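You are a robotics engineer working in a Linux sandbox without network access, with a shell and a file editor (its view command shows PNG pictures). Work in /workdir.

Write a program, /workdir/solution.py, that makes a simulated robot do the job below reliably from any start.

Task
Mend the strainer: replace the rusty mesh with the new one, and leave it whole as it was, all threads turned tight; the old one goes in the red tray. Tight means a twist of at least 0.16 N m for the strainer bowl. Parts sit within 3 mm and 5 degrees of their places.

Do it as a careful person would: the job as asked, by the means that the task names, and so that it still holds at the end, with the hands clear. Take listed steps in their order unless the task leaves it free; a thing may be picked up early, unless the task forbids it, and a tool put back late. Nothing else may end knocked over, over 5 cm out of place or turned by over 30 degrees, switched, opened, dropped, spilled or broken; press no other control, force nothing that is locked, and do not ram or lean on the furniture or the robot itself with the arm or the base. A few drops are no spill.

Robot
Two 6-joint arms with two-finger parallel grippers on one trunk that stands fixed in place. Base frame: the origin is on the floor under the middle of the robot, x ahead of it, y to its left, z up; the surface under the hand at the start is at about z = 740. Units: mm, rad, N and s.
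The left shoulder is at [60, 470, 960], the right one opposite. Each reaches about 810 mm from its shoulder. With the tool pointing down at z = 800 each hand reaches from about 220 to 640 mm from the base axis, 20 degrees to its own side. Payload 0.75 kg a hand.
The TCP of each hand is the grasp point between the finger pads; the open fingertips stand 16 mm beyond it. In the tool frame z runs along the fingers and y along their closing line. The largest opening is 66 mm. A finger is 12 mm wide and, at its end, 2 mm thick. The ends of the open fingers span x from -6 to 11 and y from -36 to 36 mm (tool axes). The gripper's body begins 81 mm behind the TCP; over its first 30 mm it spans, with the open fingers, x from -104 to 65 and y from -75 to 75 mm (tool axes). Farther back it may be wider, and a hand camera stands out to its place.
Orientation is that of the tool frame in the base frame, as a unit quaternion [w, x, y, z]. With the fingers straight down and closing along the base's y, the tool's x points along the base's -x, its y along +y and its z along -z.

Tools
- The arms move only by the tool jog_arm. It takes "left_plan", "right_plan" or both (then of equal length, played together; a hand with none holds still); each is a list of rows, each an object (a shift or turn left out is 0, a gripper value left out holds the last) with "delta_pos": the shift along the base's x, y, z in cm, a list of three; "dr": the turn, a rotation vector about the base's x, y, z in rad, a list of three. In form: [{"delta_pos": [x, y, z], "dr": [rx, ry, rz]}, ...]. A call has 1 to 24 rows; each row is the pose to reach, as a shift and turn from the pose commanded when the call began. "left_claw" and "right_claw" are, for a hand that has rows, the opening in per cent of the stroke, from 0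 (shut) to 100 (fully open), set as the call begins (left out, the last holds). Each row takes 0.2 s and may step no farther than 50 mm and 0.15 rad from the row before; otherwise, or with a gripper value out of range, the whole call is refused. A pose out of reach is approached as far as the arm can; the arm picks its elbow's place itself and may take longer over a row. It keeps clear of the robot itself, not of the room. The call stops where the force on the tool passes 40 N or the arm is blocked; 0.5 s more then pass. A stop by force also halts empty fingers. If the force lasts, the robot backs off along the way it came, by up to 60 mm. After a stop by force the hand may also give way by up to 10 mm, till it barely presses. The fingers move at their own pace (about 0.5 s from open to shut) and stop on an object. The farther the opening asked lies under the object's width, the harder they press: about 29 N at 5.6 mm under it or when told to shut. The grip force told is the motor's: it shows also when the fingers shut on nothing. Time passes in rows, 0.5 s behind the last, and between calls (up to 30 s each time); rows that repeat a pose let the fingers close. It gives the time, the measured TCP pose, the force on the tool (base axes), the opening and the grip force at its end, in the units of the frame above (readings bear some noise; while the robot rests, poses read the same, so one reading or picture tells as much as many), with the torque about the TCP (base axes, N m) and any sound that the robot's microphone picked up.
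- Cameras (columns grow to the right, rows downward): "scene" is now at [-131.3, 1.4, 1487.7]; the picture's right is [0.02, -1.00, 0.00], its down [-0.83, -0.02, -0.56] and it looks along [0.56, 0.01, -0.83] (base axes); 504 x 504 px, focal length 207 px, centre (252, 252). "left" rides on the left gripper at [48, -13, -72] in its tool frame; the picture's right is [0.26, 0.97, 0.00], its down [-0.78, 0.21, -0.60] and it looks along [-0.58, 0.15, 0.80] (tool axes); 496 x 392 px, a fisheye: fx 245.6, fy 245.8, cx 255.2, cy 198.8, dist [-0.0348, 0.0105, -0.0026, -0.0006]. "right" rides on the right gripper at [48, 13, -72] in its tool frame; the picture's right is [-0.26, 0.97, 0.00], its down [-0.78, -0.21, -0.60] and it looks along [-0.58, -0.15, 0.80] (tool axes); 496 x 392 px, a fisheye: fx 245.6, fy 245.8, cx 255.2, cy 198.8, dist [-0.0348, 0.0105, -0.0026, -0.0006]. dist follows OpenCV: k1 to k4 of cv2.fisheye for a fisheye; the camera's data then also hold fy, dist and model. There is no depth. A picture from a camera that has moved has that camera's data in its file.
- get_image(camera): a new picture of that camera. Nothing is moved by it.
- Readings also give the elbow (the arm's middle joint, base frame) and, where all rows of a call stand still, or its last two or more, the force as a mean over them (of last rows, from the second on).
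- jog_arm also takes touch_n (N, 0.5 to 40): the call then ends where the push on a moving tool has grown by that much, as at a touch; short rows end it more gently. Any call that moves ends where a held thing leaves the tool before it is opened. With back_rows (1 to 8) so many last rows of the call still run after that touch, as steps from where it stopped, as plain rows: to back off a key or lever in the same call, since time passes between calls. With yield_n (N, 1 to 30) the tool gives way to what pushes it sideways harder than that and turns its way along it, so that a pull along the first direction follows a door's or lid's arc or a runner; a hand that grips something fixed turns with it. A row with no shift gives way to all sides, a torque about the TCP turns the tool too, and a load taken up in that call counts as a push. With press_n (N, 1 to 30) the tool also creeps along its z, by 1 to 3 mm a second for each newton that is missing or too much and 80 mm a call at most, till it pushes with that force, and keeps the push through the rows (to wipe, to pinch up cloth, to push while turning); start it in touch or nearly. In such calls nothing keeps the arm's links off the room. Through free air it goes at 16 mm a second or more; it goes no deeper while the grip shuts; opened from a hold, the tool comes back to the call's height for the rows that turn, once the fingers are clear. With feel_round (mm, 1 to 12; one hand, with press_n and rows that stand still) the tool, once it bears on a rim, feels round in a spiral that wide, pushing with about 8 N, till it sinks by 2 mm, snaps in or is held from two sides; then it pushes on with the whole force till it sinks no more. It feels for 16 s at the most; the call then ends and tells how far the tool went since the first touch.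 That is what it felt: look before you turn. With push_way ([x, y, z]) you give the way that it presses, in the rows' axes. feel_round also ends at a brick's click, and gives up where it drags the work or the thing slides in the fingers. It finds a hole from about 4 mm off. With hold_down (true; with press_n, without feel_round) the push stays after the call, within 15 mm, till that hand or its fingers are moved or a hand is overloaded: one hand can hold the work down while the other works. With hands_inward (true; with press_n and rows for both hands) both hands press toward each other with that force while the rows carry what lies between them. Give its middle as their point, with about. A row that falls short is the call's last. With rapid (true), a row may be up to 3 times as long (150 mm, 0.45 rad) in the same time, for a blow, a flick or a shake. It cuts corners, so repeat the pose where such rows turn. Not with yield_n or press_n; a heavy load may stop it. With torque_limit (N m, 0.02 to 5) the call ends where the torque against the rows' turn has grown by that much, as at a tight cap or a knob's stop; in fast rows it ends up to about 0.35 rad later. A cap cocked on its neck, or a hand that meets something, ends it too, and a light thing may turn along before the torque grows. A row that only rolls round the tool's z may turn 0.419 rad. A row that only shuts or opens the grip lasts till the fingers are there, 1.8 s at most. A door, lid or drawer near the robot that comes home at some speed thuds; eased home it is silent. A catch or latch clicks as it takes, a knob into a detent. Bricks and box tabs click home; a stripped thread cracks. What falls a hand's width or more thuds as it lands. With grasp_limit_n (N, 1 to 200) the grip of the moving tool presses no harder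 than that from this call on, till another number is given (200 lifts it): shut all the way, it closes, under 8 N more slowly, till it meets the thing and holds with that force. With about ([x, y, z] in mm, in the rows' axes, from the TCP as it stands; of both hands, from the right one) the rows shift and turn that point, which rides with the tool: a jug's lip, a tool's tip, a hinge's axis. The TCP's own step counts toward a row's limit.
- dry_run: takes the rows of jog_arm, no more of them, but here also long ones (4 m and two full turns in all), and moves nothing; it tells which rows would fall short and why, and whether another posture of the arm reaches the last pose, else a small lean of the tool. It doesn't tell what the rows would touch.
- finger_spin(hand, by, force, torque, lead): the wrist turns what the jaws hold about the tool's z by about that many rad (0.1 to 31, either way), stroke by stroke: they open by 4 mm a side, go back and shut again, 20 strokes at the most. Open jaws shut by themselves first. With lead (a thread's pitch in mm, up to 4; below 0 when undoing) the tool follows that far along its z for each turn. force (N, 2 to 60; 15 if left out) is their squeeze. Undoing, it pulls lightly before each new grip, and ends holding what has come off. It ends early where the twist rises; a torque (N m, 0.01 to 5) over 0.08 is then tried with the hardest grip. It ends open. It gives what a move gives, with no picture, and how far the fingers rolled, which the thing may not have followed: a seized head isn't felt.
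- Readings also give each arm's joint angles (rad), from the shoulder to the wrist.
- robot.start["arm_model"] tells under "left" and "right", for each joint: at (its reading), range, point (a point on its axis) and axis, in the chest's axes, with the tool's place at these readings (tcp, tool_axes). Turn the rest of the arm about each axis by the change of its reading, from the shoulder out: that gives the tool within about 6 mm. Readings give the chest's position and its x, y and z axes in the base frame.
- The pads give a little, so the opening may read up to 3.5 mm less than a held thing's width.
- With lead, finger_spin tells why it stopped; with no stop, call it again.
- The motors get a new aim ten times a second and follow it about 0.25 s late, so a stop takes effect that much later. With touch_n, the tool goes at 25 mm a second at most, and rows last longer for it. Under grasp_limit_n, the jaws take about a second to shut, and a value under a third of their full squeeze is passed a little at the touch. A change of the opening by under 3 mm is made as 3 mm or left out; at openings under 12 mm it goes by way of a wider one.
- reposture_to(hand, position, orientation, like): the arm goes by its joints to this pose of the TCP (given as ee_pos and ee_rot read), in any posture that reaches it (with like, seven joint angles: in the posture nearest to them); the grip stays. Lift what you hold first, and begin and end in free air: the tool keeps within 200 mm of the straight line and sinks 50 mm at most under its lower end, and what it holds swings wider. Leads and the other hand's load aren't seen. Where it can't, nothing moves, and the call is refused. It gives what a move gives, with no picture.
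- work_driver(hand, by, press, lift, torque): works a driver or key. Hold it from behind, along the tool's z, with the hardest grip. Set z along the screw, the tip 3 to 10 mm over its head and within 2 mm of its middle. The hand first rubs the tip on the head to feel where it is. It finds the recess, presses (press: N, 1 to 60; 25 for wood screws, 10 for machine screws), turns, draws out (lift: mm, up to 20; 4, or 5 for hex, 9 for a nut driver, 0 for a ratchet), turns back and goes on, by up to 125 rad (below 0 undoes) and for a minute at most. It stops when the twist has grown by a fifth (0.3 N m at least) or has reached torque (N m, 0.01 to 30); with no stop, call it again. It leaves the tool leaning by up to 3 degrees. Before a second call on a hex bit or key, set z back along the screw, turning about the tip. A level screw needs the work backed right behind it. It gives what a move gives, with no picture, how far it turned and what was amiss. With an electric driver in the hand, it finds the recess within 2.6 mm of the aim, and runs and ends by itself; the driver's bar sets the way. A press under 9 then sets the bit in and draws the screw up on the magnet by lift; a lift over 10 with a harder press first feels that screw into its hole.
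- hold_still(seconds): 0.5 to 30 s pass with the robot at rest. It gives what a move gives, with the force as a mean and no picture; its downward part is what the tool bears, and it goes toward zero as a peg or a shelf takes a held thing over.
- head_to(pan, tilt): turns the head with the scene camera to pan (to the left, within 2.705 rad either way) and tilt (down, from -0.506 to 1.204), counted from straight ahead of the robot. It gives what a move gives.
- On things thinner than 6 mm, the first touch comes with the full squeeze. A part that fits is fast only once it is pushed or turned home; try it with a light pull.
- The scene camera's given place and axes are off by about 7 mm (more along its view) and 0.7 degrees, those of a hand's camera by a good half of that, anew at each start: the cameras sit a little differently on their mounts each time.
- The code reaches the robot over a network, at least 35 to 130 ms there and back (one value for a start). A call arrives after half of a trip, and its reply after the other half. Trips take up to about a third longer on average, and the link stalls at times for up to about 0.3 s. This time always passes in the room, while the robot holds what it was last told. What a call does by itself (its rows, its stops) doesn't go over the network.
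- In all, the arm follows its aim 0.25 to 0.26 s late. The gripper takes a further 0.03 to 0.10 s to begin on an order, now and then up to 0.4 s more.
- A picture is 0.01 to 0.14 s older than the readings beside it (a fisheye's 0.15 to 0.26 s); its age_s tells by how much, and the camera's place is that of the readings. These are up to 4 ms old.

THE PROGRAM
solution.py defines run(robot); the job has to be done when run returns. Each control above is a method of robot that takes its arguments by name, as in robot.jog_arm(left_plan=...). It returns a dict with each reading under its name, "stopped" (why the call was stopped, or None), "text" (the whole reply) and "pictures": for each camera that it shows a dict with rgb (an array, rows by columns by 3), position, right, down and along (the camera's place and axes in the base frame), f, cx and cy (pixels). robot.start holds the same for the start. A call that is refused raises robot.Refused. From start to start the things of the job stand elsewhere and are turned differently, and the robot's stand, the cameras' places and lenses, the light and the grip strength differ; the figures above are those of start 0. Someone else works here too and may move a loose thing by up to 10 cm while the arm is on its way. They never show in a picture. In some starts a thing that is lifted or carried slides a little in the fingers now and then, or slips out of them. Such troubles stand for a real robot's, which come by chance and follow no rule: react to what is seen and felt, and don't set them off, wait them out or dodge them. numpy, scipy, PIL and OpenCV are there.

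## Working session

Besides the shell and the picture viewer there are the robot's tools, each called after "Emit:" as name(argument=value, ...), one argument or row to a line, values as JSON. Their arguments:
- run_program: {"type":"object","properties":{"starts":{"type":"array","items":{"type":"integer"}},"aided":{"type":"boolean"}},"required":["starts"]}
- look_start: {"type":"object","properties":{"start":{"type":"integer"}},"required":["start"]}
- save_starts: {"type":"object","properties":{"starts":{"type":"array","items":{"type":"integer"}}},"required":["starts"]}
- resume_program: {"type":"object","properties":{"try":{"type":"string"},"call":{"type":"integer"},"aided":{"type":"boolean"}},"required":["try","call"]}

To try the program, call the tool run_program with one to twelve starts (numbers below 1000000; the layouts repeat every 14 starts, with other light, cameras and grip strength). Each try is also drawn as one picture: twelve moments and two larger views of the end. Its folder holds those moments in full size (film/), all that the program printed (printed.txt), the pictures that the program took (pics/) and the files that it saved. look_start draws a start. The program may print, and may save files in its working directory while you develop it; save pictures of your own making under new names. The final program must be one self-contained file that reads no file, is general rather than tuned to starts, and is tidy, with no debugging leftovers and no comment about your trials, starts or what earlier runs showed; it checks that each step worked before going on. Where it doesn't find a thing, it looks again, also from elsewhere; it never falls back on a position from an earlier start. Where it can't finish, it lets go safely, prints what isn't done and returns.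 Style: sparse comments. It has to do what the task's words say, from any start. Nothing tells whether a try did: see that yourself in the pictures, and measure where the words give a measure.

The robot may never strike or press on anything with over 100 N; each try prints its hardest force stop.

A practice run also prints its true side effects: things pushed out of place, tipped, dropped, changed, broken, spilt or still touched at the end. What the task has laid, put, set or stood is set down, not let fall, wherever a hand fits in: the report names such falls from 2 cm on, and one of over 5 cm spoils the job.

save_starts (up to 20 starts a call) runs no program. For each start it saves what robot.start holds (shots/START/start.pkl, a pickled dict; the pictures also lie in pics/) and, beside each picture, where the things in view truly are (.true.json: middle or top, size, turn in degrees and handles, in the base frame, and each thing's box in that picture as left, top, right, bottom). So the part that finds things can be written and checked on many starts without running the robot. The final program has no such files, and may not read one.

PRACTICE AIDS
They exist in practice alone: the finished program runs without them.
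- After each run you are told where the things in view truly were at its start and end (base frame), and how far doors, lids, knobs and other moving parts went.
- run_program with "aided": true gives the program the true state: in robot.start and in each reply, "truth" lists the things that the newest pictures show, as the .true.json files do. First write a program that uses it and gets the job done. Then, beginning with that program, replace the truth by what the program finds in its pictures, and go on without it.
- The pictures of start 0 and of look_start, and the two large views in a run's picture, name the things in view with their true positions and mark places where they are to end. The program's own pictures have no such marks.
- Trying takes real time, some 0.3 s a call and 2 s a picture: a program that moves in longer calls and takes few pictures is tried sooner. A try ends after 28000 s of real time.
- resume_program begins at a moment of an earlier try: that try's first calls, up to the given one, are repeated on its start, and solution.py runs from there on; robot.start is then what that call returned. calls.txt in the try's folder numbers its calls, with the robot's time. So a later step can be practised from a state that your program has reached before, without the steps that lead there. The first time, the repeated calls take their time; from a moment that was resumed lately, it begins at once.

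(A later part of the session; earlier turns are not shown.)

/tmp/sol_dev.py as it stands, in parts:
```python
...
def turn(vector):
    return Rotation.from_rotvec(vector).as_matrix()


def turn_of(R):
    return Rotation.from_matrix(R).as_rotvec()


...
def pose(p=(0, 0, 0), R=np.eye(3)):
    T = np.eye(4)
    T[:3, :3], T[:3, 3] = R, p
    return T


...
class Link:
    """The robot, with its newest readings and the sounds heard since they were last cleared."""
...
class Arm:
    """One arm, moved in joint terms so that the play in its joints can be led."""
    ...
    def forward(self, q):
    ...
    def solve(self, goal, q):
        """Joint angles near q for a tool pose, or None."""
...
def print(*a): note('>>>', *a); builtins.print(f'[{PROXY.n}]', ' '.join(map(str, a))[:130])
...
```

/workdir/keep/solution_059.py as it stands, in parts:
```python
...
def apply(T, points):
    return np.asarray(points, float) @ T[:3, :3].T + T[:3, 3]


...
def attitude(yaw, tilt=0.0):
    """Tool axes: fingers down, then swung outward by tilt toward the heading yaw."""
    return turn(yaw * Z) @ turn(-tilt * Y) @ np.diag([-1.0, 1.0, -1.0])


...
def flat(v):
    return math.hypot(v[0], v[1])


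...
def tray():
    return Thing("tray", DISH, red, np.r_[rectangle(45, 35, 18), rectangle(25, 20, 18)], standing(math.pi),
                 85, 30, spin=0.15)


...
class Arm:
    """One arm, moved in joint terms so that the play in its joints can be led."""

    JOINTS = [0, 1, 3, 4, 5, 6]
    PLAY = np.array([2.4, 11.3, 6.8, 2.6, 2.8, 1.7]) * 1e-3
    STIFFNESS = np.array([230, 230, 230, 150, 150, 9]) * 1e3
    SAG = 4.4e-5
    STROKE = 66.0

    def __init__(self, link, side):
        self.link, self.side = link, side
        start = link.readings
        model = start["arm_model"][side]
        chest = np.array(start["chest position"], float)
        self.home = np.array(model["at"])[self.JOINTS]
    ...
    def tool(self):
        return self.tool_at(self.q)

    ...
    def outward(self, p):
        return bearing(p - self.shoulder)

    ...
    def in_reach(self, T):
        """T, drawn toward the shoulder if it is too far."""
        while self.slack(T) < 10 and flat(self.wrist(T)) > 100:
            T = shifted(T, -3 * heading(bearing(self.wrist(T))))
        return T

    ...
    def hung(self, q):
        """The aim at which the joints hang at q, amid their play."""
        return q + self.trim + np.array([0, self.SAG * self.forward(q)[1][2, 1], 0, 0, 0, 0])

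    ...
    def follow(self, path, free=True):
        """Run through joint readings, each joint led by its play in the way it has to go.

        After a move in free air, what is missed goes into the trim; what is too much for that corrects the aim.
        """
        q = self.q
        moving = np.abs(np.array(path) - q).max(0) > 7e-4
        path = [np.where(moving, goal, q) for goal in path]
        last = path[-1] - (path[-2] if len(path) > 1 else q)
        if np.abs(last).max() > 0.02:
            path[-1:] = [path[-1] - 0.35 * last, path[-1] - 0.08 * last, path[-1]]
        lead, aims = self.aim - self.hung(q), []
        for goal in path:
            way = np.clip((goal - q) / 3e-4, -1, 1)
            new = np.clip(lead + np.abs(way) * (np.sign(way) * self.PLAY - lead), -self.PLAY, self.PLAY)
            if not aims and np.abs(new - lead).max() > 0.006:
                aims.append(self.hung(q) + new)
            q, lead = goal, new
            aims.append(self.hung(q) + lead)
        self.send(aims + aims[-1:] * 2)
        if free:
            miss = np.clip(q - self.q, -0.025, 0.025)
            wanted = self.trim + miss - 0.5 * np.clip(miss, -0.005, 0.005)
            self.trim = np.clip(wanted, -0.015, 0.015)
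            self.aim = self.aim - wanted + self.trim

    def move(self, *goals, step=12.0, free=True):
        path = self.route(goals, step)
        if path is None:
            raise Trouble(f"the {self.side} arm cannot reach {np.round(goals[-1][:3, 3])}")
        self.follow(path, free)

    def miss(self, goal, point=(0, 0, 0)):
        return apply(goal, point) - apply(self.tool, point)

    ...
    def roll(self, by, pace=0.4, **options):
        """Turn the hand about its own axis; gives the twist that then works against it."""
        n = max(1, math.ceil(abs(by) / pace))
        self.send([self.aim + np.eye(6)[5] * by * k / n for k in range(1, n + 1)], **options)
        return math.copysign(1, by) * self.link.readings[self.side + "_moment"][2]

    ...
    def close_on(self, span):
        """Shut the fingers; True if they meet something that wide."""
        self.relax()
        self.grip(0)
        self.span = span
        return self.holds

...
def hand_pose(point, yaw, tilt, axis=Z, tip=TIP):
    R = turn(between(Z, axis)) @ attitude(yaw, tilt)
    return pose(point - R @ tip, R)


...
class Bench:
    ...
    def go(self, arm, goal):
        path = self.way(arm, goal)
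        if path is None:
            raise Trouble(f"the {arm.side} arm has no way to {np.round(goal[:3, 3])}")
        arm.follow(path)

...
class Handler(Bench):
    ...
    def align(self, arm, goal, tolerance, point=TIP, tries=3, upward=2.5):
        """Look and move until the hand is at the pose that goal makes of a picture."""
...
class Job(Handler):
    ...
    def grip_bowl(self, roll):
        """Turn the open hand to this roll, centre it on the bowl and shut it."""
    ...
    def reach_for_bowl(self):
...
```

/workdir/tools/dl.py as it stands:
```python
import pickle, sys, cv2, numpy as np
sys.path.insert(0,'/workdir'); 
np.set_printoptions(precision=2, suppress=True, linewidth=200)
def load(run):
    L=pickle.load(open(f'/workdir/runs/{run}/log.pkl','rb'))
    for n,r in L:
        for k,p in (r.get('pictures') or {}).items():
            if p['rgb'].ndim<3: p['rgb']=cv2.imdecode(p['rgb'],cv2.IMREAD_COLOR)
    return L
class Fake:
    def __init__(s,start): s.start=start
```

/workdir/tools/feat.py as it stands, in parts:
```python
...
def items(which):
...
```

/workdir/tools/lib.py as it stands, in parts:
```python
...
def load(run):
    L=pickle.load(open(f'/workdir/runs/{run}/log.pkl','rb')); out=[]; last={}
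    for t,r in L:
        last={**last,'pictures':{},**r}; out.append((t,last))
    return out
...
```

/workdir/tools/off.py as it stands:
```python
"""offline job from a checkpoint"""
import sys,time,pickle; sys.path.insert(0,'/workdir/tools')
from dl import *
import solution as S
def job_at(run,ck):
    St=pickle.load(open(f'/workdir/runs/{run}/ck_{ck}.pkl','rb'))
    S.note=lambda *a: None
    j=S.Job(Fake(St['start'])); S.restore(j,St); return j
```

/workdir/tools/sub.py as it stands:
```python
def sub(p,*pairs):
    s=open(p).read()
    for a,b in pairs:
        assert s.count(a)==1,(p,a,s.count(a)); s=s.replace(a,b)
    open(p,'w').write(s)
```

```bash
cd /workdir && python3 - <<'EOF'
import pickle
L=pickle.load(open('/workdir/runs/060_start399/log.pkl','rb'))
for i in (97,99,100,101,103,105,107,109):
    print(i,L[i][1]['text'][:1500].replace('\n',' | ')); print()
EOF
```

```text
97 clock: 162.5 | left_ee_pos: [357.8, 373.1, 1005.2] | left_ee_rot: [0.01, 0.148, 0.988, -0.034] | left_ft_force: [1.2, -0.5, -6.2] | left_mean force: [0.16, -0.32, -5.6] | left_moment: [-0.13, -0.21, 0.04] | left_grip_width: 49.1 | left_finger_force: 0.0 | left_joint angles: [0.274, -0.152, 0.0, 1.929, 0.066, 1.337, -0.04] | left_elbow: [73.0, 466.0, 1266.0] | right_ee_pos: [480.2, -77.5, 923.1] | right_ee_rot: [0.014, -0.368, 0.93, -0.006] | right_ft_force: [19.4, 17.9, 3.4] | right_mean force: [16.61, 16.22, 2.23] | right_moment: [-0.09, 0.27, 0.02] | right_grip_width: 66.0 | right_finger_force: 0.0 | right_joint angles: [0.759, 0.895, 0.0, 0.602, -0.021, 1.623, 0.002] | right_elbow: [257.0, -283.0, 1101.1] | right joints allow a turn about the tool's z of: [2.967, -2.967] | chest position: [-0.0, -0.0, 959.9] | chest axes: [[1.0, 0.0, 0.0], [0.0, 1.0, 0.0], [0.0, 0.0, 1.0]] | head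 pan, tilt: [0.0, 1.0]

99 clock: 165.4 | left_ee_pos: [357.8, 373.1, 1005.2] | left_ee_rot: [0.01, 0.148, 0.988, -0.034] | left_ft_force: [1.1, -1.3, -5.3] | left_mean force: [0.99, -0.35, -5.28] | left_moment: [-0.16, -0.18, 0.07] | left_grip_width: 49.1 | left_finger_force: 0.0 | left_joint angles: [0.274, -0.152, 0.0, 1.929, 0.066, 1.337, -0.04] | left_elbow: [73.0, 466.0, 1266.0] | right_ee_pos: [489.8, -63.2, 857.0] | right_ee_rot: [0.015, -0.368, 0.93, -0.002] | right_ft_force: [-16.0, -15.7, -0.7] | right_mean force: [-16.65, -15.84, -0.66] | right_moment: [0.01, 0.11, 0.01] | right_grip_width: 66.0 | right_finger_force: 0.0 | right_joint angles: [0.763, 1.019, 0.0, 0.585, -0.016, 1.513, 0.009] | right_elbow: [267.0, -272.2, 1065.9] | right joints allow a turn about the tool's z of: [2.967, -2.967] | chest position: [-0.0, -0.0, 959.9] | chest axes: [[1.0, 0.0, 0.0], [0.0, 1.0, 0.0], [0.0, 0.0, 1.0]] | head pan, tilt: [0.0, 1.0]

100 clock: 166.4 | left_ee_pos: [357.8, 373.1, 1005.2] | left_ee_rot: [0.01, 0.148, 0.988, -0.034] | left_ft_force: [0.9, -0.7, -6.1] | left_mean force: [0.97, -0.28, -5.67] | left_moment: [-0.11, -0.2, 0.05] | left_grip_width: 49.1 | left_finger_force: 0.1 | left_joint angles: [0.274, -0.152, 0.0, 1.929, 0.066, 1.337, -0.04] | left_elbow: [73.0, 466.0, 1266.0] | right_ee_pos: [489.8, -63.2, 857.0] | right_ee_rot: [0.015, -0.368, 0.93, -0.002] | right_ft_force: [-16.6, -16.4, -0.1] | right_mean force: [-16.46, -16.22, -0.64] | right_moment: [-0.02, 0.07, 0.0] | right_grip_width: 66.0 | right_finger_force: 0.1 | right_joint angles: [0.763, 1.019, 0.0, 0.585, -0.016, 1.513, 0.009] | right_elbow: [267.0, -272.2, 1065.9] | right joints allow a turn about the tool's z of: [2.967, -2.967] | chest position: [-0.0, -0.0, 959.9] | chest axes: [[1.0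, 0.0, 0.0], [0.0, 1.0, 0.0], [0.0, 0.0, 1.0]] | head pan, tilt: [0.0, 1.0]

101 clock: 168.4 | left_ee_pos: [357.8, 373.1, 1005.2] | left_ee_rot: [0.01, 0.148, 0.988, -0.034] | left_ft_force: [0.7, -0.1, -5.6] | left_moment: [-0.13, -0.24, 0.03] | left_grip_width: 49.1 | left_finger_force: 0.1 | left_joint angles: [0.274, -0.152, 0.0, 1.929, 0.066, 1.337, -0.04] | left_elbow: [73.0, 466.0, 1266.0] | right_ee_pos: [489.2, -63.1, 842.8] | right_ee_rot: [0.001, 0.849, 0.528, 0.017] | right_ft_force: [13.7, 12.4, -2.5] | right_moment: [0.09, 0.0, -0.02] | right_grip_width: 66.0 | right_finger_force: 0.0 | right_joint angles: [0.761, 1.011, 0.0, 0.649, -0.009, 1.449, 2.793] | right_elbow: [266.9, -273.1, 1069.0] | right joints allow a turn about the tool's z of: [0.175, -5.76] | chest position: [-0.0, -0.0, 959.9] | chest axes: [[1.0, 0.0, 0.0], [0.0, 1.0, 0.0], [0.0, 0.0, 1.0]] | head pan, tilt: [0.0, 1.0]

103 clock: 170.5 | left_ee_pos: [357.8, 373.1, 1005.2] | left_ee_rot: [0.01, 0.148, 0.988, -0.034] | left_ft_force: [1.1, -0.9, -5.3] | left_mean force: [0.98, -0.61, -5.34] | left_moment: [-0.12, -0.23, 0.06] | left_grip_width: 49.1 | left_finger_force: 0.0 | left_joint angles: [0.274, -0.152, 0.0, 1.929, 0.066, 1.337, -0.04] | left_elbow: [73.0, 466.0, 1266.0] | right_ee_pos: [489.5, -67.8, 850.4] | right_ee_rot: [0.002, 0.849, 0.528, 0.022] | right_ft_force: [0.5, 1.4, -6.8] | right_mean force: [1.09, 1.53, -6.41] | right_moment: [0.25, -0.1, 0.02] | right_grip_width: 66.0 | right_finger_force: 0.1 | right_joint angles: [0.756, 0.972, 0.0, 0.698, -0.012, 1.429, 2.789] | right_elbow: [265.2, -277.0, 1080.0] | right joints allow a turn about the tool's z of: [0.175, -5.76] | chest position: [-0.0, -0.0, 959.9] | chest axes: [[1.0, 0.0, 0.0], [0.0, 1.0, 0.0], [0.0, 0.0,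 1.0]] | head pan, tilt: [0.0, 1.0]

105 clock: 172.5 | left_ee_pos: [357.8, 373.1, 1005.2] | left_ee_rot: [0.01, 0.148, 0.988, -0.034] | left_ft_force: [1.0, -0.4, -5.2] | left_mean force: [0.95, -0.61, -5.64] | left_moment: [-0.15, -0.21, 0.08] | left_grip_width: 49.1 | left_finger_force: 0.0 | left_joint angles: [0.274, -0.152, 0.0, 1.929, 0.066, 1.337, -0.04] | left_elbow: [73.0, 466.0, 1266.0] | right_ee_pos: [487.6, -68.6, 850.4] | right_ee_rot: [0.007, 0.85, 0.527, 0.018] | right_ft_force: [-17.0, -16.1, -1.2] | right_mean force: [-16.2, -16.14, -1.01] | right_moment: [0.27, -0.12, 0.02] | right_grip_width: 66.0 | right_finger_force: 0.1 | right_joint angles: [0.761, 0.974, 0.0, 0.696, -0.021, 1.438, 2.794] | right_elbow: [264.2, -275.8, 1079.9] | right joints allow a turn about the tool's z of: [0.175, -5.76] | chest position: [-0.0, -0.0, 959.9] | chest axes: [[1.0, 0.0, 0.0], [0.0, 1.0, 0.0], [0.0, 0.0, 1.0]] | head pan, tilt: [0.0, 1.0]

107 clock: 174.4 | left_ee_pos: [357.8, 373.1, 1005.2] | left_ee_rot: [0.01, 0.148, 0.988, -0.034] | left_ft_force: [0.6, -0.8, -5.3] | left_mean force: [0.63, -0.88, -5.55] | left_moment: [-0.13, -0.24, 0.05] | left_grip_width: 49.1 | left_finger_force: 0.1 | left_joint angles: [0.274, -0.152, 0.0, 1.929, 0.066, 1.337, -0.04] | left_elbow: [73.0, 466.0, 1266.0] | right_ee_pos: [486.4, -67.0, 843.0] | right_ee_rot: [0.008, 0.849, 0.528, 0.005] | right_ft_force: [-17.8, -16.4, -0.9] | right_mean force: [-17.11, -16.77, -1.11] | right_moment: [0.05, -0.27, 0.01] | right_grip_width: 66.0 | right_finger_force: 0.1 | right_joint angles: [0.763, 1.016, 0.0, 0.637, -0.016, 1.482, 2.791] | right_elbow: [267.1, -272.1, 1067.0] | right joints allow a turn about the tool's z of: [0.175, -5.76] | chest position: [-0.0, -0.0, 959.9] | chest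 axes: [[1.0, 0.0, 0.0], [0.0, 1.0, 0.0], [0.0, 0.0, 1.0]] | head pan, tilt: [0.0, 1.0]

109 clock: 175.6 | left_ee_pos: [357.8, 373.1, 1005.2] | left_ee_rot: [0.01, 0.148, 0.988, -0.034] | left_ft_force: [1.4, -0.3, -5.0] | left_moment: [-0.15, -0.21, 0.07] | left_grip_width: 49.1 | left_finger_force: 0.0 | left_joint angles: [0.274, -0.152, 0.0, 1.929, 0.066, 1.337, -0.04] | left_elbow: [73.0, 466.0, 1266.0] | right_ee_pos: [480.5, -72.7, 825.2] | right_ee_rot: [0.01, 0.849, 0.528, -0.011] | right_ft_force: [6.8, 7.0, -1.6] | right_moment: [0.08, -0.06, -0.01] | right_grip_width: 66.0 | right_finger_force: 0.1 | right_joint angles: [0.763, 1.018, 0.0, 0.693, -0.016, 1.456, 2.791] | right_elbow: [267.1, -272.1, 1067.0] | right joints allow a turn about the tool's z of: [0.175, -5.76] | chest position: [-0.0, -0.0, 959.9] | chest axes: [[1.0, 0.0, 0.0], [0.0, 1.0, 0.0], [0.0, 0.0, 1.0]] | head pan, tilt: [0.0, 1.0]
```

```bash
cd /workdir && grep -n "imwrite" tools/lib.py
```

```text
48:    cv2.imwrite(out,W[...,::-1])
```

```bash
cd /workdir && export OMP_NUM_THREADS=1 && cat > tools/aimerr.py <<'EOF'
"""believed aim against the sum of all commanded steps; caches light logs in /tmp/light"""
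import sys,os,glob; sys.path.insert(0,'/workdir/tools')
from off import *
np.set_printoptions(precision=0)
def light(run):
    f=f'/tmp/light/{run}.pkl'; os.makedirs('/tmp/light',exist_ok=True)
    if not os.path.exists(f):
        L=pickle.load(open(f'/workdir/runs/{run}/log.pkl','rb'))
        for n,r in L:
            for p in (r.get('pictures') or {}).values(): p['rgb']=None
        pickle.dump(L,open(f,'wb'))
    return pickle.load(open(f,'rb'))
def series(run,side='right'):
    L=light(run); link=S.Link(Fake(L[0][1])); arm=S.Arm(link,side); C=arm.forward(arm.aim)[0]; out=[]
    for i in range(1,len(L)-1):
        n,r=L[i]
        if n!='jog_arm': continue
        link.readings.update(r); pl=r['_call'][1].get(side+'_plan')
        if not pl: continue
        a=L[i+1][1]['_snap']['arms'][side]; reset=bool(r['stopped']) or 'out of reach' in r['text']
        rows=[S.pose(C[:3,3]+10*np.array(p.get('delta_pos',[0,0,0])),S.turn(p.get('dr',[0,0,0]))@C[:3,:3]) for p in pl]
        C=arm.forward(a['aim'])[0] if reset else rows[-1]
        out.append(dict(i=i,q=arm.q,C=C,rows=rows,aim=a['aim'],trim=a['trim'],reset=reset,held=a['held'],w=r[side+'_grip_width'],ff=r[side+'_finger_force']))
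    return arm,out
if __name__=='__main__':
    if len(sys.argv)>2:
        arm,out=series(sys.argv[1])
        for o in out:
            if int(sys.argv[2])<=o['i']<=int(sys.argv[3]):
                B=arm.forward(o['aim'])[0]; t=arm.solve(o['C'],o['q'])
                print(o['i'],'R'*o['reset'],'q',o['q']*1e3,'true-q',(t-o['q'])*1e3 if t is not None else None,'err',(o['C']-B)[:3,3],S.turn_of(o['C'][:3,:3]@B[:3,:3].T)*1e3,'trim',o['trim']*1e3)
    else:
        for d in sorted(glob.glob('/workdir/runs/'+sys.argv[1]+'*')):
            arm,out=series(d.split('/')[-1]); e=[]
            for o in out:
                B=arm.forward(o['aim'])[0]; e.append((np.linalg.norm((o['C']-B)[:3,3]),1e3*np.linalg.norm(S.turn_of(o['C'][:3,:3]@B[:3,:3].T))))
            e=np.array(e); print(d[-12:],'resets',[o['i'] for o in out if o['reset']],'pos',e[30::40,0],'rot',e[30::40,1])
EOF
python3 tools/aimerr.py 060_start399 0 112; python3 tools/aimerr.py 060_
```

```text
1  q [ 301. -123. 1898.    4. 1373.    2.] true-q [  0. -22.  -2.  -0.  -2.  -5.] err [ 0. -0.  0.] [-0. -0.  0.] trim [ 1.  1. -6. -1.  0. -2.]
14  q [ 300. -126. 1903.    3. 1364.   -1.] true-q [  1. -20.  -7.   1.   6.  -2.] err [ 0. -0.  0.] [-0. -0.  0.] trim [ 1.  1. -6. -1.  0. -2.]
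16  q [ 737.  340. 1469.   -2. 1233.   -3.] true-q [  2.  -5. -27.  -2.  14.  -2.] err [0. 0. 1.] [ 2. -2.  0.] trim [  0.   3. -15.  -0.   8.  -1.]
18  q [  575.   700.   824.   173.  1520. -1061.] true-q [ -3. -20.   5.   6.  -6.  -7.] err [0. 0. 1.] [2. 0. 0.] trim [ 0. -7.  8.  1. -9. -3.]
20  q [ 900.  688.  848. -175. 1500. 1065.] true-q [ -0. -18.   3.  -3.  -4.  -2.] err [0. 0. 1.] [-0. -2. -0.] trim [ -2.  -7.  13.   1. -10.  -4.]
22  q [ 732.  512. 1206.   -2. 1122.    1.] true-q [ -0. -39.   2.   6.   3.  -8.] err [0. 0. 1.] [ 1. -2. -0.] trim [ 0. -5. -0.  2.  3. -5.]
25  q [ 340. -163. 1947.  -19. 1331.   11.] true-q [ -4. -28.   5.   0.   4.  -3.] err [0. 0. 1.] [ 1. -2.  0.] trim [-1. -4.  0.  3.  2. -3.]
53  q [ 339. -166. 1949.  -19. 1331.    9.] true-q [ -4. -25.   3.   0.   3.  -0.] err [0. 0. 1.] [ 1. -2.  0.] trim [-1. -4.  0.  3.  2. -3.]
55  q [ 765.  605. 1041.  -26. 1120.   11.] true-q [ -1. -16.   3.  -2. -10.  -5.] err [0. 0. 1.] [ 2. -2.  0.] trim [ -2.  -3.  10.   1. -10.  -4.]
57  q [ 769.  608. 1082.  -43. 1075.   22.] true-q [ -1. -17.  11.   2. -10.  -7.] err [0. 0. 1.] [ 2. -2.  0.] trim [-3. -3.  8.  3. -8. -6.]
59  q [ 769.  628. 1148.  -44.  985.   20.] true-q [ -1. -17.  15.  -1. -11.  -5.] err [0. 0. 1.] [ 2. -2.  0.] trim [-3. -2.  9.  3. -8. -5.]
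61  q [ 765.  628. 1153.  -35.  983.   12.] true-q [ -2. -43.  18.  -1. -14.   0.] err [0. 0. 1.] [ 2. -2.  0.] trim [-1. -4. 11. -1. -9. -1.]
63  q [ 765.  622. 1172.  -35.  968.   14.] true-q [  4. -40.   6.  -8.  -0.   5.] err [0. 0. 1.] [ 2. -2.  0.] trim [-0. -4.  4. -3.  0.  1.]
65  q [ 768.  621. 1154.  -45.  990.   23.] true-q [  2. -16.  -2.  -1.  -6.  -2.] err [0. 0. 1.] [ 2. -2.  0.] trim [-0. -3.  5. -1. -6. -1.]
67  q [ 771.  624. 1155.  -39.  984.   19.] true-q [ -1. -20.  16.  -0. -16.  -3.] err [0. 0. 1.] [ 2. -2.  0.] trim [ -2.  -4.   9.  -2. -11.  -1.]
69  q [ 766.  623. 1158.  -39.  976.   14.] true-q [ -2. -16.  11.  -9.  -7.   2.] err [0. 0. 1.] [ 2. -2.  0.] trim [-0. -3.  8. -4. -6.  2.]
71  q [ 765.  623. 1158.  -40.  972.   11.] true-q [  0. -29.   6.  -3.  -3.   4.] err [0. 0. 1.] [ 2. -2.  0.] trim [-0. -3.  8. -4. -6.  2.]
72  q [ 768.  622. 1159.  -41.  972.   15.] true-q [ -3. -28.   5.  -1.  -3.   1.] err [0. 0. 1.] [ 2. -2.  0.] trim [-0. -3.  8. -4. -6.  2.]
74  q [ 769.  622. 1158.  -42.  973.   15.] true-q [ -1. -49.  -6.  -4. -12.   1.] err [0. 0. 1.] [ 2. -2.  0.] trim [-0. -3.  8. -4. -6.  2.]
75  q [ 769.  622. 1159.  -43.  970.   16.] true-q [ -1. -54. -13.  -3. -10.   1.] err [0. 0. 1.] [ 2. -2.  0.] trim [-0. -3.  8. -4. -6.  2.]
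76  q [ 769.  622. 1159.  -43.  970.   16.] true-q [ -0. -61. -15.  -5. -14.   2.] err [0. 0. 1.] [ 2. -2.  0.] trim [-0. -3.  8. -4. -6.  2.]
77  q [ 770.  622. 1158.  -45.  972.   18.] true-q [ -1. -69. -17.  -2. -17.  -0.] err [0. 0. 1.] [ 2. -2.  0.] trim [-0. -3.  8. -4. -6.  2.]
78  q [ 769.  622. 1159.  -44.  969.   17.] true-q [  0. -74. -24.  -7. -13.   3.] err [0. 0. 1.] [ 2. -2.  0.] trim [-0. -3.  8. -4. -6.  2.]
79  q [ 770.  623. 1156.  -45.  968.   19.] true-q [ -1. -82. -25.  -4. -17.  -1.] err [0. 0. 1.] [ 2. -2.  0.] trim [-0. -3.  8. -4. -6.  2.]
80  q [ 769.  595. 1145.  -45.  964.   16.] true-q [  0. -59. -20.  -7. -14.   5.] err [0. 0. 1.] [ 2. -2.  0.] trim [-0. -3.  8. -4. -6.  2.]
82  q [ 767.  550. 1039.  -41. 1120.    7.] true-q [ -2. -44.  -9.  -1.   2.   3.] err [0. 0. 1.] [ 2. -2.  0.] trim [-0. -3.  8. -4. -6.  2.]
83  q [ 767.  558.  910.  -39. 1242.    2.] true-q [  3. -17.  -2.  -2.  -4.   2.] err [0. 0. 1.] [ 2. -2.  0.] trim [-0. -3.  8. -4. -6.  2.]
84  q [ 465.  395. 1661.  -56.  588.   38.] true-q [ -0. -12.  11.   3. -13.  -7.] err [0. 0. 1.] [ 1. -2.  0.] trim [ 1. -1.  7.  4. -8. -7.]
86  q [ 469.  454. 1608.  -43.  652.   26.] true-q [  2. -10. -12.   2.   3.  -7.] err [0. 0. 1.] [ 1. -2.  0.] trim [ 1. -1.  7.  4. -8. -7.]
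87  q [ 469.  471. 1607.  -47.  635.   25.] true-q [ -3. -13.  -1.  -1.  -9.  -1.] err [0. 0. 1.] [ 1. -2.  0.] trim [ 1. -1.  7.  4. -8. -7.]
88  q [ 469.  481. 1620.  -54.  608.   32.] true-q [-3. -8.  8.  5. -6. -7.] err [0. 0. 1.] [ 1. -2.  0.] trim [ 1. -1.  7.  4. -8. -7.]
89  q [ 469.  482. 1620.  -43.  597.   22.] true-q [-3. -5. -3. -0. -2. -1.] err [0. 0. 1.] [ 1. -2.  0.] trim [ 1. -1.  7.  4. -8. -7.]
90  q [ 472.  482. 1620.  -46.  595.   25.] true-q [ -2. -25.   5.   6.  -7.  -9.] err [0. 0. 1.] [ 1. -2.  0.] trim [ 1. -1.  7.  4. -8. -7.]
91  q [ 473.  483. 1621.  -45.  591.   28.] true-q [ -4. -25.   5.   5.  -3. -12.] err [0. 0. 1.] [ 1. -2.  0.] trim [ 1. -1.  7.  4. -8. -7.]
92  q [ 473.  440. 1589.  -40.  673.   22.] true-q [ -1. -41.  -1.   4. -10.  -6.] err [0. 0. 1.] [ 1. -2.  0.] trim [  1.  -4.   7.   3. -10.  -6.]
94  q [ 473.  439. 1591.  -38.  671.   22.] true-q [ -1. -39.  -3.   2.  -8.  -7.] err [0. 0. 1.] [ 1. -2.  0.] trim [  1.  -4.   7.   3. -10.  -6.]
95  q [ 762.  894.  554.  -14. 1659.   -3.] true-q [  1. -28.  20.   1. -11.   0.] err [-1. -1. -4.] [-8.  9.  0.] trim [ -0. -13.  15.   0. -13.  -1.]
97  q [ 759.  896.  601.  -21. 1623.    3.] true-q [ -1. -55.  35.   1. -18.   3.] err [-2. -2. -3.] [-9.  9. -0.] trim [  1. -15.  15.   2. -15.   0.]
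99  q [ 763. 1019.  584.  -14. 1513.    9.] true-q [  1. -36.  39.   1. -30.  -2.] err [-2. -2. -6.] [-10.  10.   0.] trim [ -1. -15.  15.  -0. -15.  -2.]
100  q [ 763. 1019.  584.  -14. 1513.    9.] true-q [  1. -36.  39.   1. -30.  -2.] err [-2. -2. -6.] [-10.  10.   0.] trim [ -1. -15.  15.  -0. -15.  -2.]
101  q [ 762. 1012.  645.   -8. 1452. 2790.] true-q [  0. -68.  56.  -1. -35.   5.] err [-2. -2. -6.] [13. -6.  1.] trim [ -1. -15.  15.  -0. -15.  -2.]
103  q [ 757.  973.  697.  -12. 1430. 2786.] true-q [ -1. -60.  22.  -4. -16.   3.] err [-2. -2. -6.] [13. -6.  1.] trim [ 1.  8. -8. -4.  8.  0.]
105  q [ 761.  973.  697.  -21. 1440. 2794.] true-q [  2. -16.  -1.   1.  -2.  -2.] err [ -3.  -3. -11.] [2. 5. 1.] trim [  1.  15. -15.  -2.  15.  -1.]
107  q [ 763. 1016.  636.  -17. 1483. 2793.] true-q [ -1. -19.   4.   4.  -8.  -4.] err [ -4.  -4. -11.] [-6. 13.  0.] trim [ -0.  15. -15.  -3.  15.  -1.]
109  q [ 762. 1018.  693.  -15. 1457. 2792.] true-q [ -1. -28.  -4.  -1.   3.  -2.] err [ -4.  -4. -11.] [-6. 13. -0.] trim [ -0.  15. -15.  -3.  15.  -1.]
110  q [ 752. 1017.  693.  -18. 1461. 2790.] true-q [  9. -27.  -4.   3.  -1.   0.] err [ -4.  -4. -11.] [-6. 13. -0.] trim [ -0.  15. -15.  -3.  15.  -1.]
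111  q [ 745. 1030.  667.  -34. 1475. 2382.] true-q [ 19. -39.  20.  12. -14. -39.] err [ -4.  -4. -11.] [-11.   9.  -0.] trim [ -0.  15. -15.  -3.  15.  -1.]
112  q [ 744. 1028.  670.  -34. 1473. 2361.] true-q [ 20. -37.  17.  12. -12. -18.] err [ -4.  -4. -11.] [-11.   9.  -0.] trim [ -0.  15. -15.  -3.  15.  -1.]
060_start388 resets [] pos [2. 2. 2. 2. 2. 2. 2.] rot [6. 6. 6. 4. 3. 3. 3.]
060_start389 resets [] pos [1. 1. 1. 1. 1. 1. 1.] rot [4. 4. 4. 4. 4. 4. 4.]
060_start390 resets [] pos [0. 0. 0. 0. 0. 0.] rot [0. 0. 0. 0. 0. 0.]
060_start391 resets [] pos [0. 1. 4. 4. 4. 1. 1.] rot [ 9.  9. 12. 12. 12.  9.  9.]
060_start392 resets [] pos [0. 0. 0. 0. 1. 1. 2.] rot [ 0.  0.  0.  0. 11. 12.  4.]
060_start393 resets [] pos [0. 0. 0. 0. 1. 1. 1.] rot [0. 0. 0. 0. 3. 3. 3.]
060_start394 resets [] pos [0. 0. 1. 1. 1. 1. 1.] rot [0. 0. 1. 1. 1. 1. 1.]
060_start395 resets [] pos [0. 1. 1. 1. 1. 1. 1.] rot [0. 3. 3. 3. 3. 1. 1.]
060_start396 resets [] pos [0. 0. 0. 0. 0. 0. 0.] rot [0. 0. 0. 1. 1. 1. 1.]
060_start397 resets [] pos [0. 0. 0. 1. 1. 1. 1.] rot [0. 0. 2. 7. 7. 7. 7.]
060_start398 resets [] pos [0. 0. 0. 0. 0. 0. 0.] rot [0. 0. 2. 2. 2. 2. 2.]
060_start399 resets [113] pos [ 1. 11.] rot [2. 7.]
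```

```bash
cd /workdir && export OMP_NUM_THREADS=1 && cat > tools/servo2.py <<'EOF'
"""fit play-operator servo models to logs with the exactly summed command"""
import sys; sys.path.insert(0,'/workdir/tools')
from aimerr import *
from scipy.optimize import least_squares
np.set_printoptions(precision=1)
def prep(run):
    f=f'/tmp/light/{run}_p.pkl'
    if os.path.exists(f): return pickle.load(open(f,'rb'))
    arm,out=series(run); rows=[]; obs=[]; a=None; L=light(run)
    for o in out:
        if o['reset']: break
        for T in o['rows']:
            a2=arm.solve(T,a if a is not None else o['q'])
            if a2 is None: continue
            a=a2; Tf,J=arm.forward(a); rows.append((a,J,Tf))
        obs.append((len(rows)-1,o['q'],o['ff']<1 or o['held'] is not None and len(o['rows'])>10,o['i']))
    pickle.dump((rows,obs),open(f,'wb')); return rows,obs
def predict(D,cart=np.zeros(6),joint=np.zeros(6),play=S.Arm.PLAY,sag=(4.4e-5,0,0)):
    A,Ji,R,Jz,idx=D
    a=A+np.einsum('nij,nj->ni',Ji,np.c_[np.tile(cart[:3],(len(A),1)),R@cart[3:]])-joint
    a[:,1]-=sag[0]*Jz[:,1]; a[:,2]-=sag[1]*Jz[:,2]; a[:,4]-=sag[2]*Jz[:,4]
    q=a[0].copy(); Q=np.empty_like(a)
    for k in range(len(a)): q=np.minimum(np.maximum(q,a[k]-play),a[k]+play); Q[k]=q
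    return Q[idx]
def data(run):
    rows,obs=prep(run); obs=[o for o in obs if o[2]]
    A=np.array([r[0] for r in rows]); J=np.array([r[1] for r in rows]); R=np.array([r[2][:3,:3] for r in rows]); idx=[o[0] for o in obs]
    return (A,np.linalg.inv(J),R,J[:,2,:],idx),np.array([o[1] for o in obs]),J[idx],[o[3] for o in obs]
if __name__=='__main__':
  for run in sys.argv[1:]:
    D,q,J,ii=data(run); sc=np.r_[1,1,1,1e-3,1e-3,1e-3]
    models={'none':(1,lambda x:{}),'joint':(6,lambda x:dict(joint=x*1e-3)),'cart':(6,lambda x:dict(cart=x*sc)),
      'cart+sag':(9,lambda x:dict(cart=x[:6]*sc,sag=np.array([4.4,0,0])*1e-5+x[6:9]*1e-6)),
      'cart+sag+play':(15,lambda x:dict(cart=x[:6]*sc,sag=np.array([4.4,0,0])*1e-5+x[6:9]*1e-6,play=S.Arm.PLAY+x[9:]*1e-3))}
    print(run,len(q),'stretched',(q[:,2]<.8).sum())
    for name,(n,f) in models.items():
        r=least_squares(lambda x:((predict(D,**f(x))-q)*1e3).ravel(),np.zeros(n)+.01,loss='soft_l1',f_scale=3,diff_step=None,x_scale=1,max_nfev=12)
        e=r.fun.reshape(-1,6); st=q[:,2]<.8
        print('  ',name,'rms',np.sqrt((e**2).mean(0)),'stretched',np.sqrt((e[st]**2).mean(0)) if st.any() else '',r.x)
EOF
time python3 tools/servo2.py 060_start399 055_start371 046_start343 060_start391 060_start392
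```

```text
060_start399 31 stretched 9
   none rms [ 2.2 10.3 18.6  3.1 12.6  4.6] stretched [ 1.7 18.  31.9  2.2 19.7  3.1] [0.]
   joint rms [ 2.1  8.9 16.6  3.1 10.   4.2] stretched [ 1.4 15.  27.2  2.2 14.1  3.4] [-0.9 -3.6  6.2  0.2 -7.7 -2.1]
   cart rms [ 2.5  7.3 13.2  3.   9.   4.1] stretched [ 1.4 11.7 19.7  2.2 13.3  3.2] [ 0.3  1.3  0.2 -0.4  1.1  0.5]
   cart+sag rms [ 2.8  7.1 10.7  3.   8.   4.2] stretched [ 1.7 11.3 17.2  2.3 11.4  3.1] [  1.9   2.   -1.9  -0.4   2.6   1.2 -18.9  32.4  16.9]
   cart+sag+play rms [ 1.8  6.9 10.7  2.8  8.1  3.8] stretched [ 0.7 10.7 17.2  2.  12.   3.1] [  1.9   1.9  -1.9  -0.1   3.    1.7 -17.8  31.    5.7  -2.1   1.3  -0.   -1.6  -1.2  -2. ]
055_start371 150 stretched 53
   none rms [ 2.6 10.7 14.3  3.5  9.9  4.3] stretched [ 1.6 16.7 22.3  2.6 13.9  3.2] [0.]
   joint rms [ 2.4  9.6 13.3  3.5  7.8  4.3] stretched [ 1.3 14.  19.9  2.8 10.   3.1] [-0.9 -3.6  3.  -0.4 -5.2 -0.5]
   cart rms [ 2.4  7.8 10.8  3.3  6.9  4.3] stretched [ 1.2 11.2 13.8  2.1  8.3  3.2] [ 0.2  1.   0.5 -0.9 -1.  -0. ]
   cart+sag rms [2.5 7.3 9.7 3.3 6.5 4.3] stretched [ 1.4 10.2 13.2  2.1  7.9  3.2] [ 1.1  1.5 -0.7 -0.8 -0.2  0.4 -9.5 31.3 12.2]
   cart+sag+play rms [2.2 7.1 9.7 3.  6.4 4.3] stretched [ 1.2 10.4 13.   1.9  7.6  3.1] [  1.3   1.6  -1.1  -0.9  -0.1   0.4 -11.3  31.8  22.6  -1.5   2.4  -0.8  -1.2  -0.9   0.2]
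046_start343 113 stretched 33
   none rms [ 2.2 11.1 20.4  3.3 13.1  4.7] stretched [ 1.4 18.1 35.8  2.2 20.3  3. ] [0.]
   joint rms [ 2.   9.4 17.3  3.3  8.4  4.2] stretched [ 1.4 14.1 30.2  2.2 13.   2.7] [-0.7 -4.9  7.7  0.4 -9.3 -1.9]
   cart rms [ 1.9  6.8 12.1  3.3  6.5  4. ] stretched [ 1.5  9.4 19.5  2.2  9.4  2.6] [0.4 1.2 1.2 0.  0.2 0.7]
   cart+sag rms [ 1.9  6.3 10.8  3.3  6.   4. ] stretched [ 1.3  7.9 17.6  2.3  8.   2.6] [  1.2   1.6   0.4   0.2   1.5   1.   -7.6  28.2 -20.2]
   cart+sag+play rms [ 1.7  5.7 10.7  3.3  5.9  4. ] stretched [ 1.2  8.  17.4  2.1  7.8  2.6] [  1.1   1.7   0.3   0.1   1.4   1.   -6.4  28.5 -16.6  -0.8   3.8  -0.6  -0.7  -0.9  -0.5]
060_start391 143 stretched 4
   none rms [2.4 6.5 8.3 3.5 7.8 5.9] stretched [1.1 2.8 6.4 2.1 4.4 1. ] [0.]
   joint rms [2.2 5.8 7.3 3.2 6.  5.3] stretched [1.5 1.5 4.4 1.1 3.3 3.1] [ 0.9 -3.   3.7 -1.2 -4.7  2.3]
   cart rms [2.1 5.  6.4 3.1 5.4 5. ] stretched [1.5 1.6 5.5 1.2 2.8 2.6] [ 0.9  0.3  1.  -1.1 -2.3 -0.9]
   cart+sag rms [2.1 4.8 6.  3.1 5.1 4.9] stretched [1.6 2.8 5.2 1.2 3.1 2.6] [ 1.2  0.5  0.8 -1.1 -2.3 -0.8 -0.7 12.4 25.7]
   cart+sag+play rms [2.  4.5 6.  2.9 5.1 4.8] stretched [1.6 1.7 5.  0.7 2.8 1.9] [ 1.2  0.5  0.8 -0.9 -2.3 -1.   0.5 12.5 27.9 -0.5  2.2 -0.4 -1.1 -0.4  1. ]
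060_start392 128 stretched 0
   none rms [2.3 7.4 8.5 3.2 8.4 4.1] stretched  [0.]
   joint rms [2.3 6.2 6.5 3.2 4.6 4.1] stretched  [ 0.3 -3.8  5.1  0.3 -7.   0.3]
   cart rms [2.4 6.1 6.5 3.1 4.6 4. ] stretched  [ 0.8  0.6  1.1  0.3  0.1 -0.3]
   cart+sag rms [2.4 5.6 6.  3.1 4.5 4. ] stretched  [ 1.1  0.8  1.4  0.3 -0.5 -0.1  2.1 13.8 13.5]
   cart+sag+play rms [2.3 5.2 5.9 2.9 4.5 3.9] stretched  [ 1.2  0.8  1.3  0.3 -0.3 -0.   1.8 14.8  8.2 -0.6  2.7 -0.6 -1.1  0.4 -0.5]
real	0m10.040s
user	0m9.806s
sys	0m0.124s
```

```bash
cd /workdir && export OMP_NUM_THREADS=1 && cat > tools/plant.py <<'EOF'
"""offline plant (play + sag + cartesian noise) to compare servo schemes in free air"""
import sys; sys.path.insert(0,'/workdir/tools')
from aimerr import *
import math, importlib.util
from scipy.spatial.transform import Rotation
np.set_printoptions(precision=1)
START=light('060_start399')[0][1]
class Plant:
    class Refused(Exception): pass
    def __init__(s,seed):
        s.start=START; s.m=S.Arm(S.Link(Fake(START)),'right'); s.rng=r=np.random.default_rng(seed)
        s.q=s.m.q; s.a=s.m.aim.copy(); s.C=s.m.forward(s.a)[0]; s.C=S.pose(s.C[:3,3]+[1.1,1,.5]+r.normal(0,.5,3),S.turn(r.normal(0,.001,3))@s.C[:3,:3])
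        s.play=np.array([1.8,13.8,6.2,1.7,2.6,1.5])*1e-3*r.uniform(.9,1.1,6); s.noise=np.zeros(6); s.n=0
    def jog_arm(s,right_plan=None,**kw):
        s.n+=1
        if right_plan and any(np.abs(np.r_[p.get('delta_pos',[0]),p.get('dr',[0])]).max()>0 for p in right_plan): s.noise=s.rng.normal(0,1,6)*[.8,.8,.8,.0035,.0035,.0035]
        for p in right_plan or []:
            T=S.pose(s.C[:3,3]+10*np.array(p.get('delta_pos',[0,0,0])),S.turn(p.get('dr',[0,0,0]))@s.C[:3,:3])
            a=s.m.solve(S.pose(T[:3,3]+s.noise[:3],S.turn(s.noise[3:])@T[:3,:3]),s.a)
            if a is None: continue
            s.a=a; Jz=s.m.forward(a)[1][2]; b=a-np.array([0,4.2,1.8,0,1,0])*1e-5*Jz; s.q=np.clip(s.q,b-s.play,b+s.play)
        if right_plan: s.C=T
        F=s.m.forward(s.q)[0]; x,y,z,w=Rotation.from_matrix(F[:3,:3]).as_quat()
        return {'stopped':None,'text':'','right_ee_pos':np.round(F[:3,3],1),'right_ee_rot':np.round([w,x,y,z],3),'right_joint angles':np.round(np.insert(s.q,2,0),3),'right_moment':[0,0,0],'right_grip_width':48.8}
def trial(M,seed,head):
    M.note=lambda *a: None; P=Plant(seed); j=M.Job(P); j.H=M.pose([*head,740]); j.ground=type('G',(),{'side':-600})(); j.tray.T=M.pose([380,-360,740]); j.stack.pop()
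    M.Arm.look=lambda a: None; j.see_head=lambda v: j.H; j.rest=lambda a: None; a=j.right; a.offset=np.array([0,0,8.]); res=[]
    for p,t in (([420,-140,950],.1),([450,-30,950],.2),([500,-230,860],.3)): j.go(a,M.hand_pose(np.array(p),a.outward(np.array(p)),t))
    G=M.hand_pose(np.array([500,-230,760.]),.5,.28); a.move(G); n0=P.n; j.align(a,lambda v:G,1.2,upward=1.5,tries=16); n1=P.n-n0; a.close_on(48.8); m=a.miss(G,M.TIP); pick=(n1,M.flat(m),abs(m[2]))
    j.reach_for_bowl()
    for k in range(3):
        n0=P.n
        try: j.grip_bowl(M.ROLL)
        except M.Trouble: res.append((99,99,99,99,99)); break
        m=a.miss(a.in_reach(M.pose(M.apply(j.H,118*M.Z),M.attitude(0)))); B=a.forward(a.aim)[0]
        res.append((M.flat(m),abs(m[2]),1e3*M.flat(a.tool[:3,2]),1e3*np.linalg.norm(np.cross(B[:3,2],P.C[:3,2])),P.n-n0-4)); a.roll(-5.6,.3)
    return pick,res
def module(path):
    spec=importlib.util.spec_from_file_location('m',path); M=importlib.util.module_from_spec(spec); spec.loader.exec_module(M); return M
if __name__=='__main__':
    N=int(sys.argv[1])
    for path in sys.argv[2:]:
        M=module(path); picks=[]
        for head in ((488,-64),(440,-95)):
            R=[trial(M,s+head[0]*1000,head) for s in range(N)]; r=np.concatenate([x[1] for x in R]); picks+=[x[0] for x in R]
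            print(path[-16:],head,*[f'{n} {np.percentile(r[:,k],[50,90,99,100])}' for k,n in enumerate(('xy','z','tilt','axiserr','moves'))])
        p=np.array(picks); print('   pick',*[f'{n} {np.percentile(p[:,k],[50,90,99])} mean {p[:,k].mean():.2f}' for k,n in enumerate(('moves','xy','z'))])
EOF
time python3 tools/plant.py 60 keep/solution_059.py
```

```text
/solution_059.py (488, -64) xy [ 1.7  4.8 29.5 99. ] z [ 4.1 10.6 40.5 99. ] tilt [ 8.9 20.4 54.3 99. ] axiserr [ 8.2 20.9 44.7 99. ] moves [ 1.   3.  23.2 99. ]
/solution_059.py (440, -95) xy [1.2 2.  3.1 3.4] z [ 2.   5.2 10.7 11.9] tilt [ 7.2 14.  28.  32.1] axiserr [ 2.   7.9 11.7 12.7] moves [1. 3. 3. 3.]
   pick moves [2.  5.1 8.8] mean 2.46 xy [1.  2.  2.7] mean 1.13 z [0.7 1.5 2.6] mean 0.82
real	0m25.399s
user	0m25.232s
sys	0m0.037s
```

```bash
cd /workdir && export OMP_NUM_THREADS=1 && cat > /tmp/mk.py <<'EOF'
import sys; sys.path.insert(0,'/workdir/tools')
from sub import sub
import shutil
def mk(name,*pairs):
    shutil.copy('/workdir/keep/solution_059.py',f'/tmp/{name}.py'); sub(f'/tmp/{name}.py',*pairs)
HUNG=('''        return q + self.trim + np.array([0, self.SAG * self.forward(q)[1][2, 1], 0, 0, 0, 0])''',
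'''        J = self.forward(q)[1]
        return q + np.linalg.solve(J, self.trim) + self.SAG * J[2]''')
SAG1=("SAG = 4.4e-5","SAG = np.array([0, 4.4e-5, 0, 0, 0, 0])")
SAG2=("SAG = 4.4e-5","SAG = np.array([0, 4.3e-5, 1.5e-5, 0, 0, 0])")
OLD='''            miss = np.clip(q - self.q, -0.025, 0.025)
            wanted = self.trim + miss - 0.5 * np.clip(miss, -0.005, 0.005)
            self.trim = np.clip(wanted, -0.015, 0.015)
            self.aim = self.aim - wanted + self.trim
'''
def A(g): return (OLD,f'''            miss = q - self.q
            self.trim = self.trim + self.forward(q)[1] @ (miss - 0.5 * np.clip(miss, -{g}, {g}))
''')
def B(g): return (OLD,f'''            miss = self.forward(q)[1] @ (q - self.q)
            small = np.array([2, 2, 2, 0.007, 0.007, 0.007]) * {g}
            self.trim = self.trim + miss - 0.5 * np.clip(miss, -small, small)
''')
if __name__=='__main__':
    mk('a1',HUNG,SAG1,A(.005)); mk('a2',HUNG,SAG2,A(.005)); mk('b1',HUNG,SAG2,B(1)); mk('b2',HUNG,SAG2,B(2)); mk('b0',HUNG,SAG2,B(0))
EOF
python3 /tmp/mk.py && time python3 tools/plant.py 60 /tmp/a1.py /tmp/a2.py /tmp/b0.py /tmp/b1.py /tmp/b2.py
```

```text
/tmp/a1.py (488, -64) xy [1.5 3.1 4.5 5.6] z [ 3.3  7.9 13.  15. ] tilt [ 8.  17.  23.1 30.3] axiserr [1.2 1.9 3.4 3.4] moves [1. 3. 3. 3.]
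/tmp/a1.py (440, -95) xy [1.2 2.1 3.1 4.4] z [1.9 4.9 7.4 9.3] tilt [ 6.3 12.2 15.6 17. ] axiserr [1.1 1.8 2.6 2.6] moves [1. 3. 3. 3.]
   pick moves [1.  5.  9.6] mean 1.96 xy [1.  2.  2.9] mean 1.12 z [0.7 1.5 2.7] mean 0.83
/tmp/a2.py (488, -64) xy [1.4 2.7 4.2 4.3] z [ 3.2  8.2 13.7 17. ] tilt [10.  19.7 29.1 33. ] axiserr [4.4 5.6 6.5 6.5] moves [1. 3. 3. 3.]
/tmp/a2.py (440, -95) xy [1.1 2.3 3.3 4.9] z [ 1.8  6.   9.8 11.4] tilt [ 8.2 17.1 27.3 34. ] axiserr [4.2 5.4 6.6 6.6] moves [1. 2. 3. 3.]
   pick moves [1. 6. 8.] mean 2.20 xy [1.  2.2 3.1] mean 1.18 z [0.7 1.5 2.3] mean 0.78
/tmp/b0.py (488, -64) xy [1.4 2.5 3.7 5.4] z [ 3.7  8.2 10.1 20.2] tilt [ 8.5 15.6 20.5 23.3] axiserr [4.4 5.6 6.5 6.5] moves [1. 3. 3. 3.]
/tmp/b0.py (440, -95) xy [1.2 2.2 3.  3.6] z [ 1.9  5.5  9.1 10.5] tilt [ 6.3 16.5 26.  36.2] axiserr [4.2 5.4 6.6 6.6] moves [1. 3. 3. 3.]
   pick moves [ 3.  8. 11.] mean 3.42 xy [1.  2.1 3. ] mean 1.21 z [0.6 1.5 2.3] mean 0.78
/tmp/b1.py (488, -64) xy [1.3 2.6 3.9 4.4] z [ 3.4  8.5 11.9 13.7] tilt [ 8.5 16.2 23.1 24.3] axiserr [4.4 5.6 6.5 6.5] moves [1. 3. 3. 3.]
/tmp/b1.py (440, -95) xy [1.  2.1 3.2 3.5] z [1.4 5.3 8.1 8.7] tilt [ 8.5 16.2 28.5 30. ] axiserr [4.2 5.4 6.6 6.6] moves [1. 2. 3. 3.]
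   pick moves [1.  5.  7.8] mean 1.78 xy [1.  1.9 2.4] mean 1.09 z [0.6 1.4 1.9] mean 0.68
/tmp/b2.py (488, -64) xy [1.3 2.6 3.8 4.4] z [ 3.4  8.6 13.1 15.5] tilt [ 8.2 17.  26.1 29.5] axiserr [4.4 5.6 6.5 6.5] moves [1. 3. 3. 3.]
/tmp/b2.py (440, -95) xy [1.1 2.1 3.2 4.1] z [ 2.   5.2  8.1 11.6] tilt [10.  20.  31.  42.8] axiserr [4.2 5.4 6.6 6.6] moves [1. 2. 3. 3.]
   pick moves [1. 5. 7.] mean 1.89 xy [0.9 1.8 2.4] mean 1.05 z [0.6 1.3 1.8] mean 0.69
real	2m2.862s
user	2m2.296s
sys	0m0.040s
```

```bash
cd /workdir && for r in 388 395; do echo == $r; grep -E '\] (head|=====|stroke|gripped|!!)' runs/060_start$r/notes.txt | python3 -c "
import sys,re
last=None
for l in sys.stdin:
    t=l.replace('[',' ').replace(']',' ').split()
    if t[2]=='head':
        p=(float(t[3]),float(t[4]))
        if last is None or abs(p[0]-last[0])+abs(p[1]-last[1])>2: print(t[0],p,end='; '); last=p
    elif t[2]=='=====': print('\n',t[0],' '.join(t[3:]),end=': ')
    else: print(t[0],t[2],t[-1] if t[2]=='!!' else '',end='; ')
"; done
```

```text
== 388

 0 finding the strainer: 
 4 sighting it with the left hand: 
 13 sighting it with the right hand: 
 23 fetching the new mesh: 39 gripped ; 
 51 taking off the cover: 55 (367.6, -8.6); 61 gripped ; 66 !! 'pop'}; 
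 79 taking off the bowl: 84 (366.6, -9.8); 88 (365.1, -11.9); 92 gripped ; 95 stroke ; 100 gripped ; 102 stroke ; 107 gripped ; 109 stroke ; 114 gripped ; 116 stroke ; 123 (363.1, -10.6); 129 gripped ; 130 (361.9, -11.5); 
 142 taking off the keeper: 153 gripped ; 161 !! 'pop'}; 
 172 putting the rusty mesh in the tray: 181 gripped ; 
 198 putting on the new mesh: 213 gripped ; 
 244 pressing on the keeper: 266 gripped ; 271 (363.8, -11.3); 285 !! 'snap'}; 
 289 screwing on the bowl: 298 gripped ; 307 (361.4, -11.9); 319 (362.9, -11.1); 328 (360.4, -12.1); 332 gripped ; 347 gripped ; 358 (360.5, -17.3); 364 gripped ; 379 gripped ; 
 403 pressing on the cover: 412 gripped ; 417 (361.6, -14.9); 444 !! 'snap'}; 
 448 checking the work: 451 (362.9, -14.1); 
 455 end: == 395

 0 finding the strainer: 
 4 sighting it with the left hand: 
 13 sighting it with the right hand: 
 23 fetching the new mesh: 41 gripped ; 
 54 taking off the cover: 59 (397.5, -1.3); 63 (395.7, -1.1); 73 gripped ; 78 !! 'pop'}; 
 91 taking off the bowl: 94 (397.2, -1.7); 100 (394.4, -2.9); 106 gripped ; 109 stroke ; 114 gripped ; 116 stroke ; 121 gripped ; 123 stroke ; 126 (392.6, -2.5); 128 gripped ; 130 stroke ; 137 (394.2, -1.4); 153 gripped ; 
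 168 taking off the keeper: 177 gripped ; 183 !! 'pop'}; 
 194 putting the rusty mesh in the tray: 201 (391.7, -2.5); 215 gripped ; 
 232 putting on the new mesh: 245 gripped ; 250 (394.3, -1.5); 
 264 pressing on the keeper: 271 gripped ; 287 (393.0, -2.3); 293 !! 'snap'}; 
 297 screwing on the bowl: 308 gripped ; 313 (394.1, -1.3); 335 (390.9, -2.7); 341 gripped ; 352 (393.2, -7.5); 356 gripped ; 367 (394.3, -12.0); 373 gripped ; 392 gripped ; 
 421 pressing on the cover: 430 gripped ; 435 (396.8, -10.2); 455 (395.4, -11.5); 460 !! 'snap'}; 464 (397.0, -10.9); 
 464 checking the work: 
 471 end: 
```

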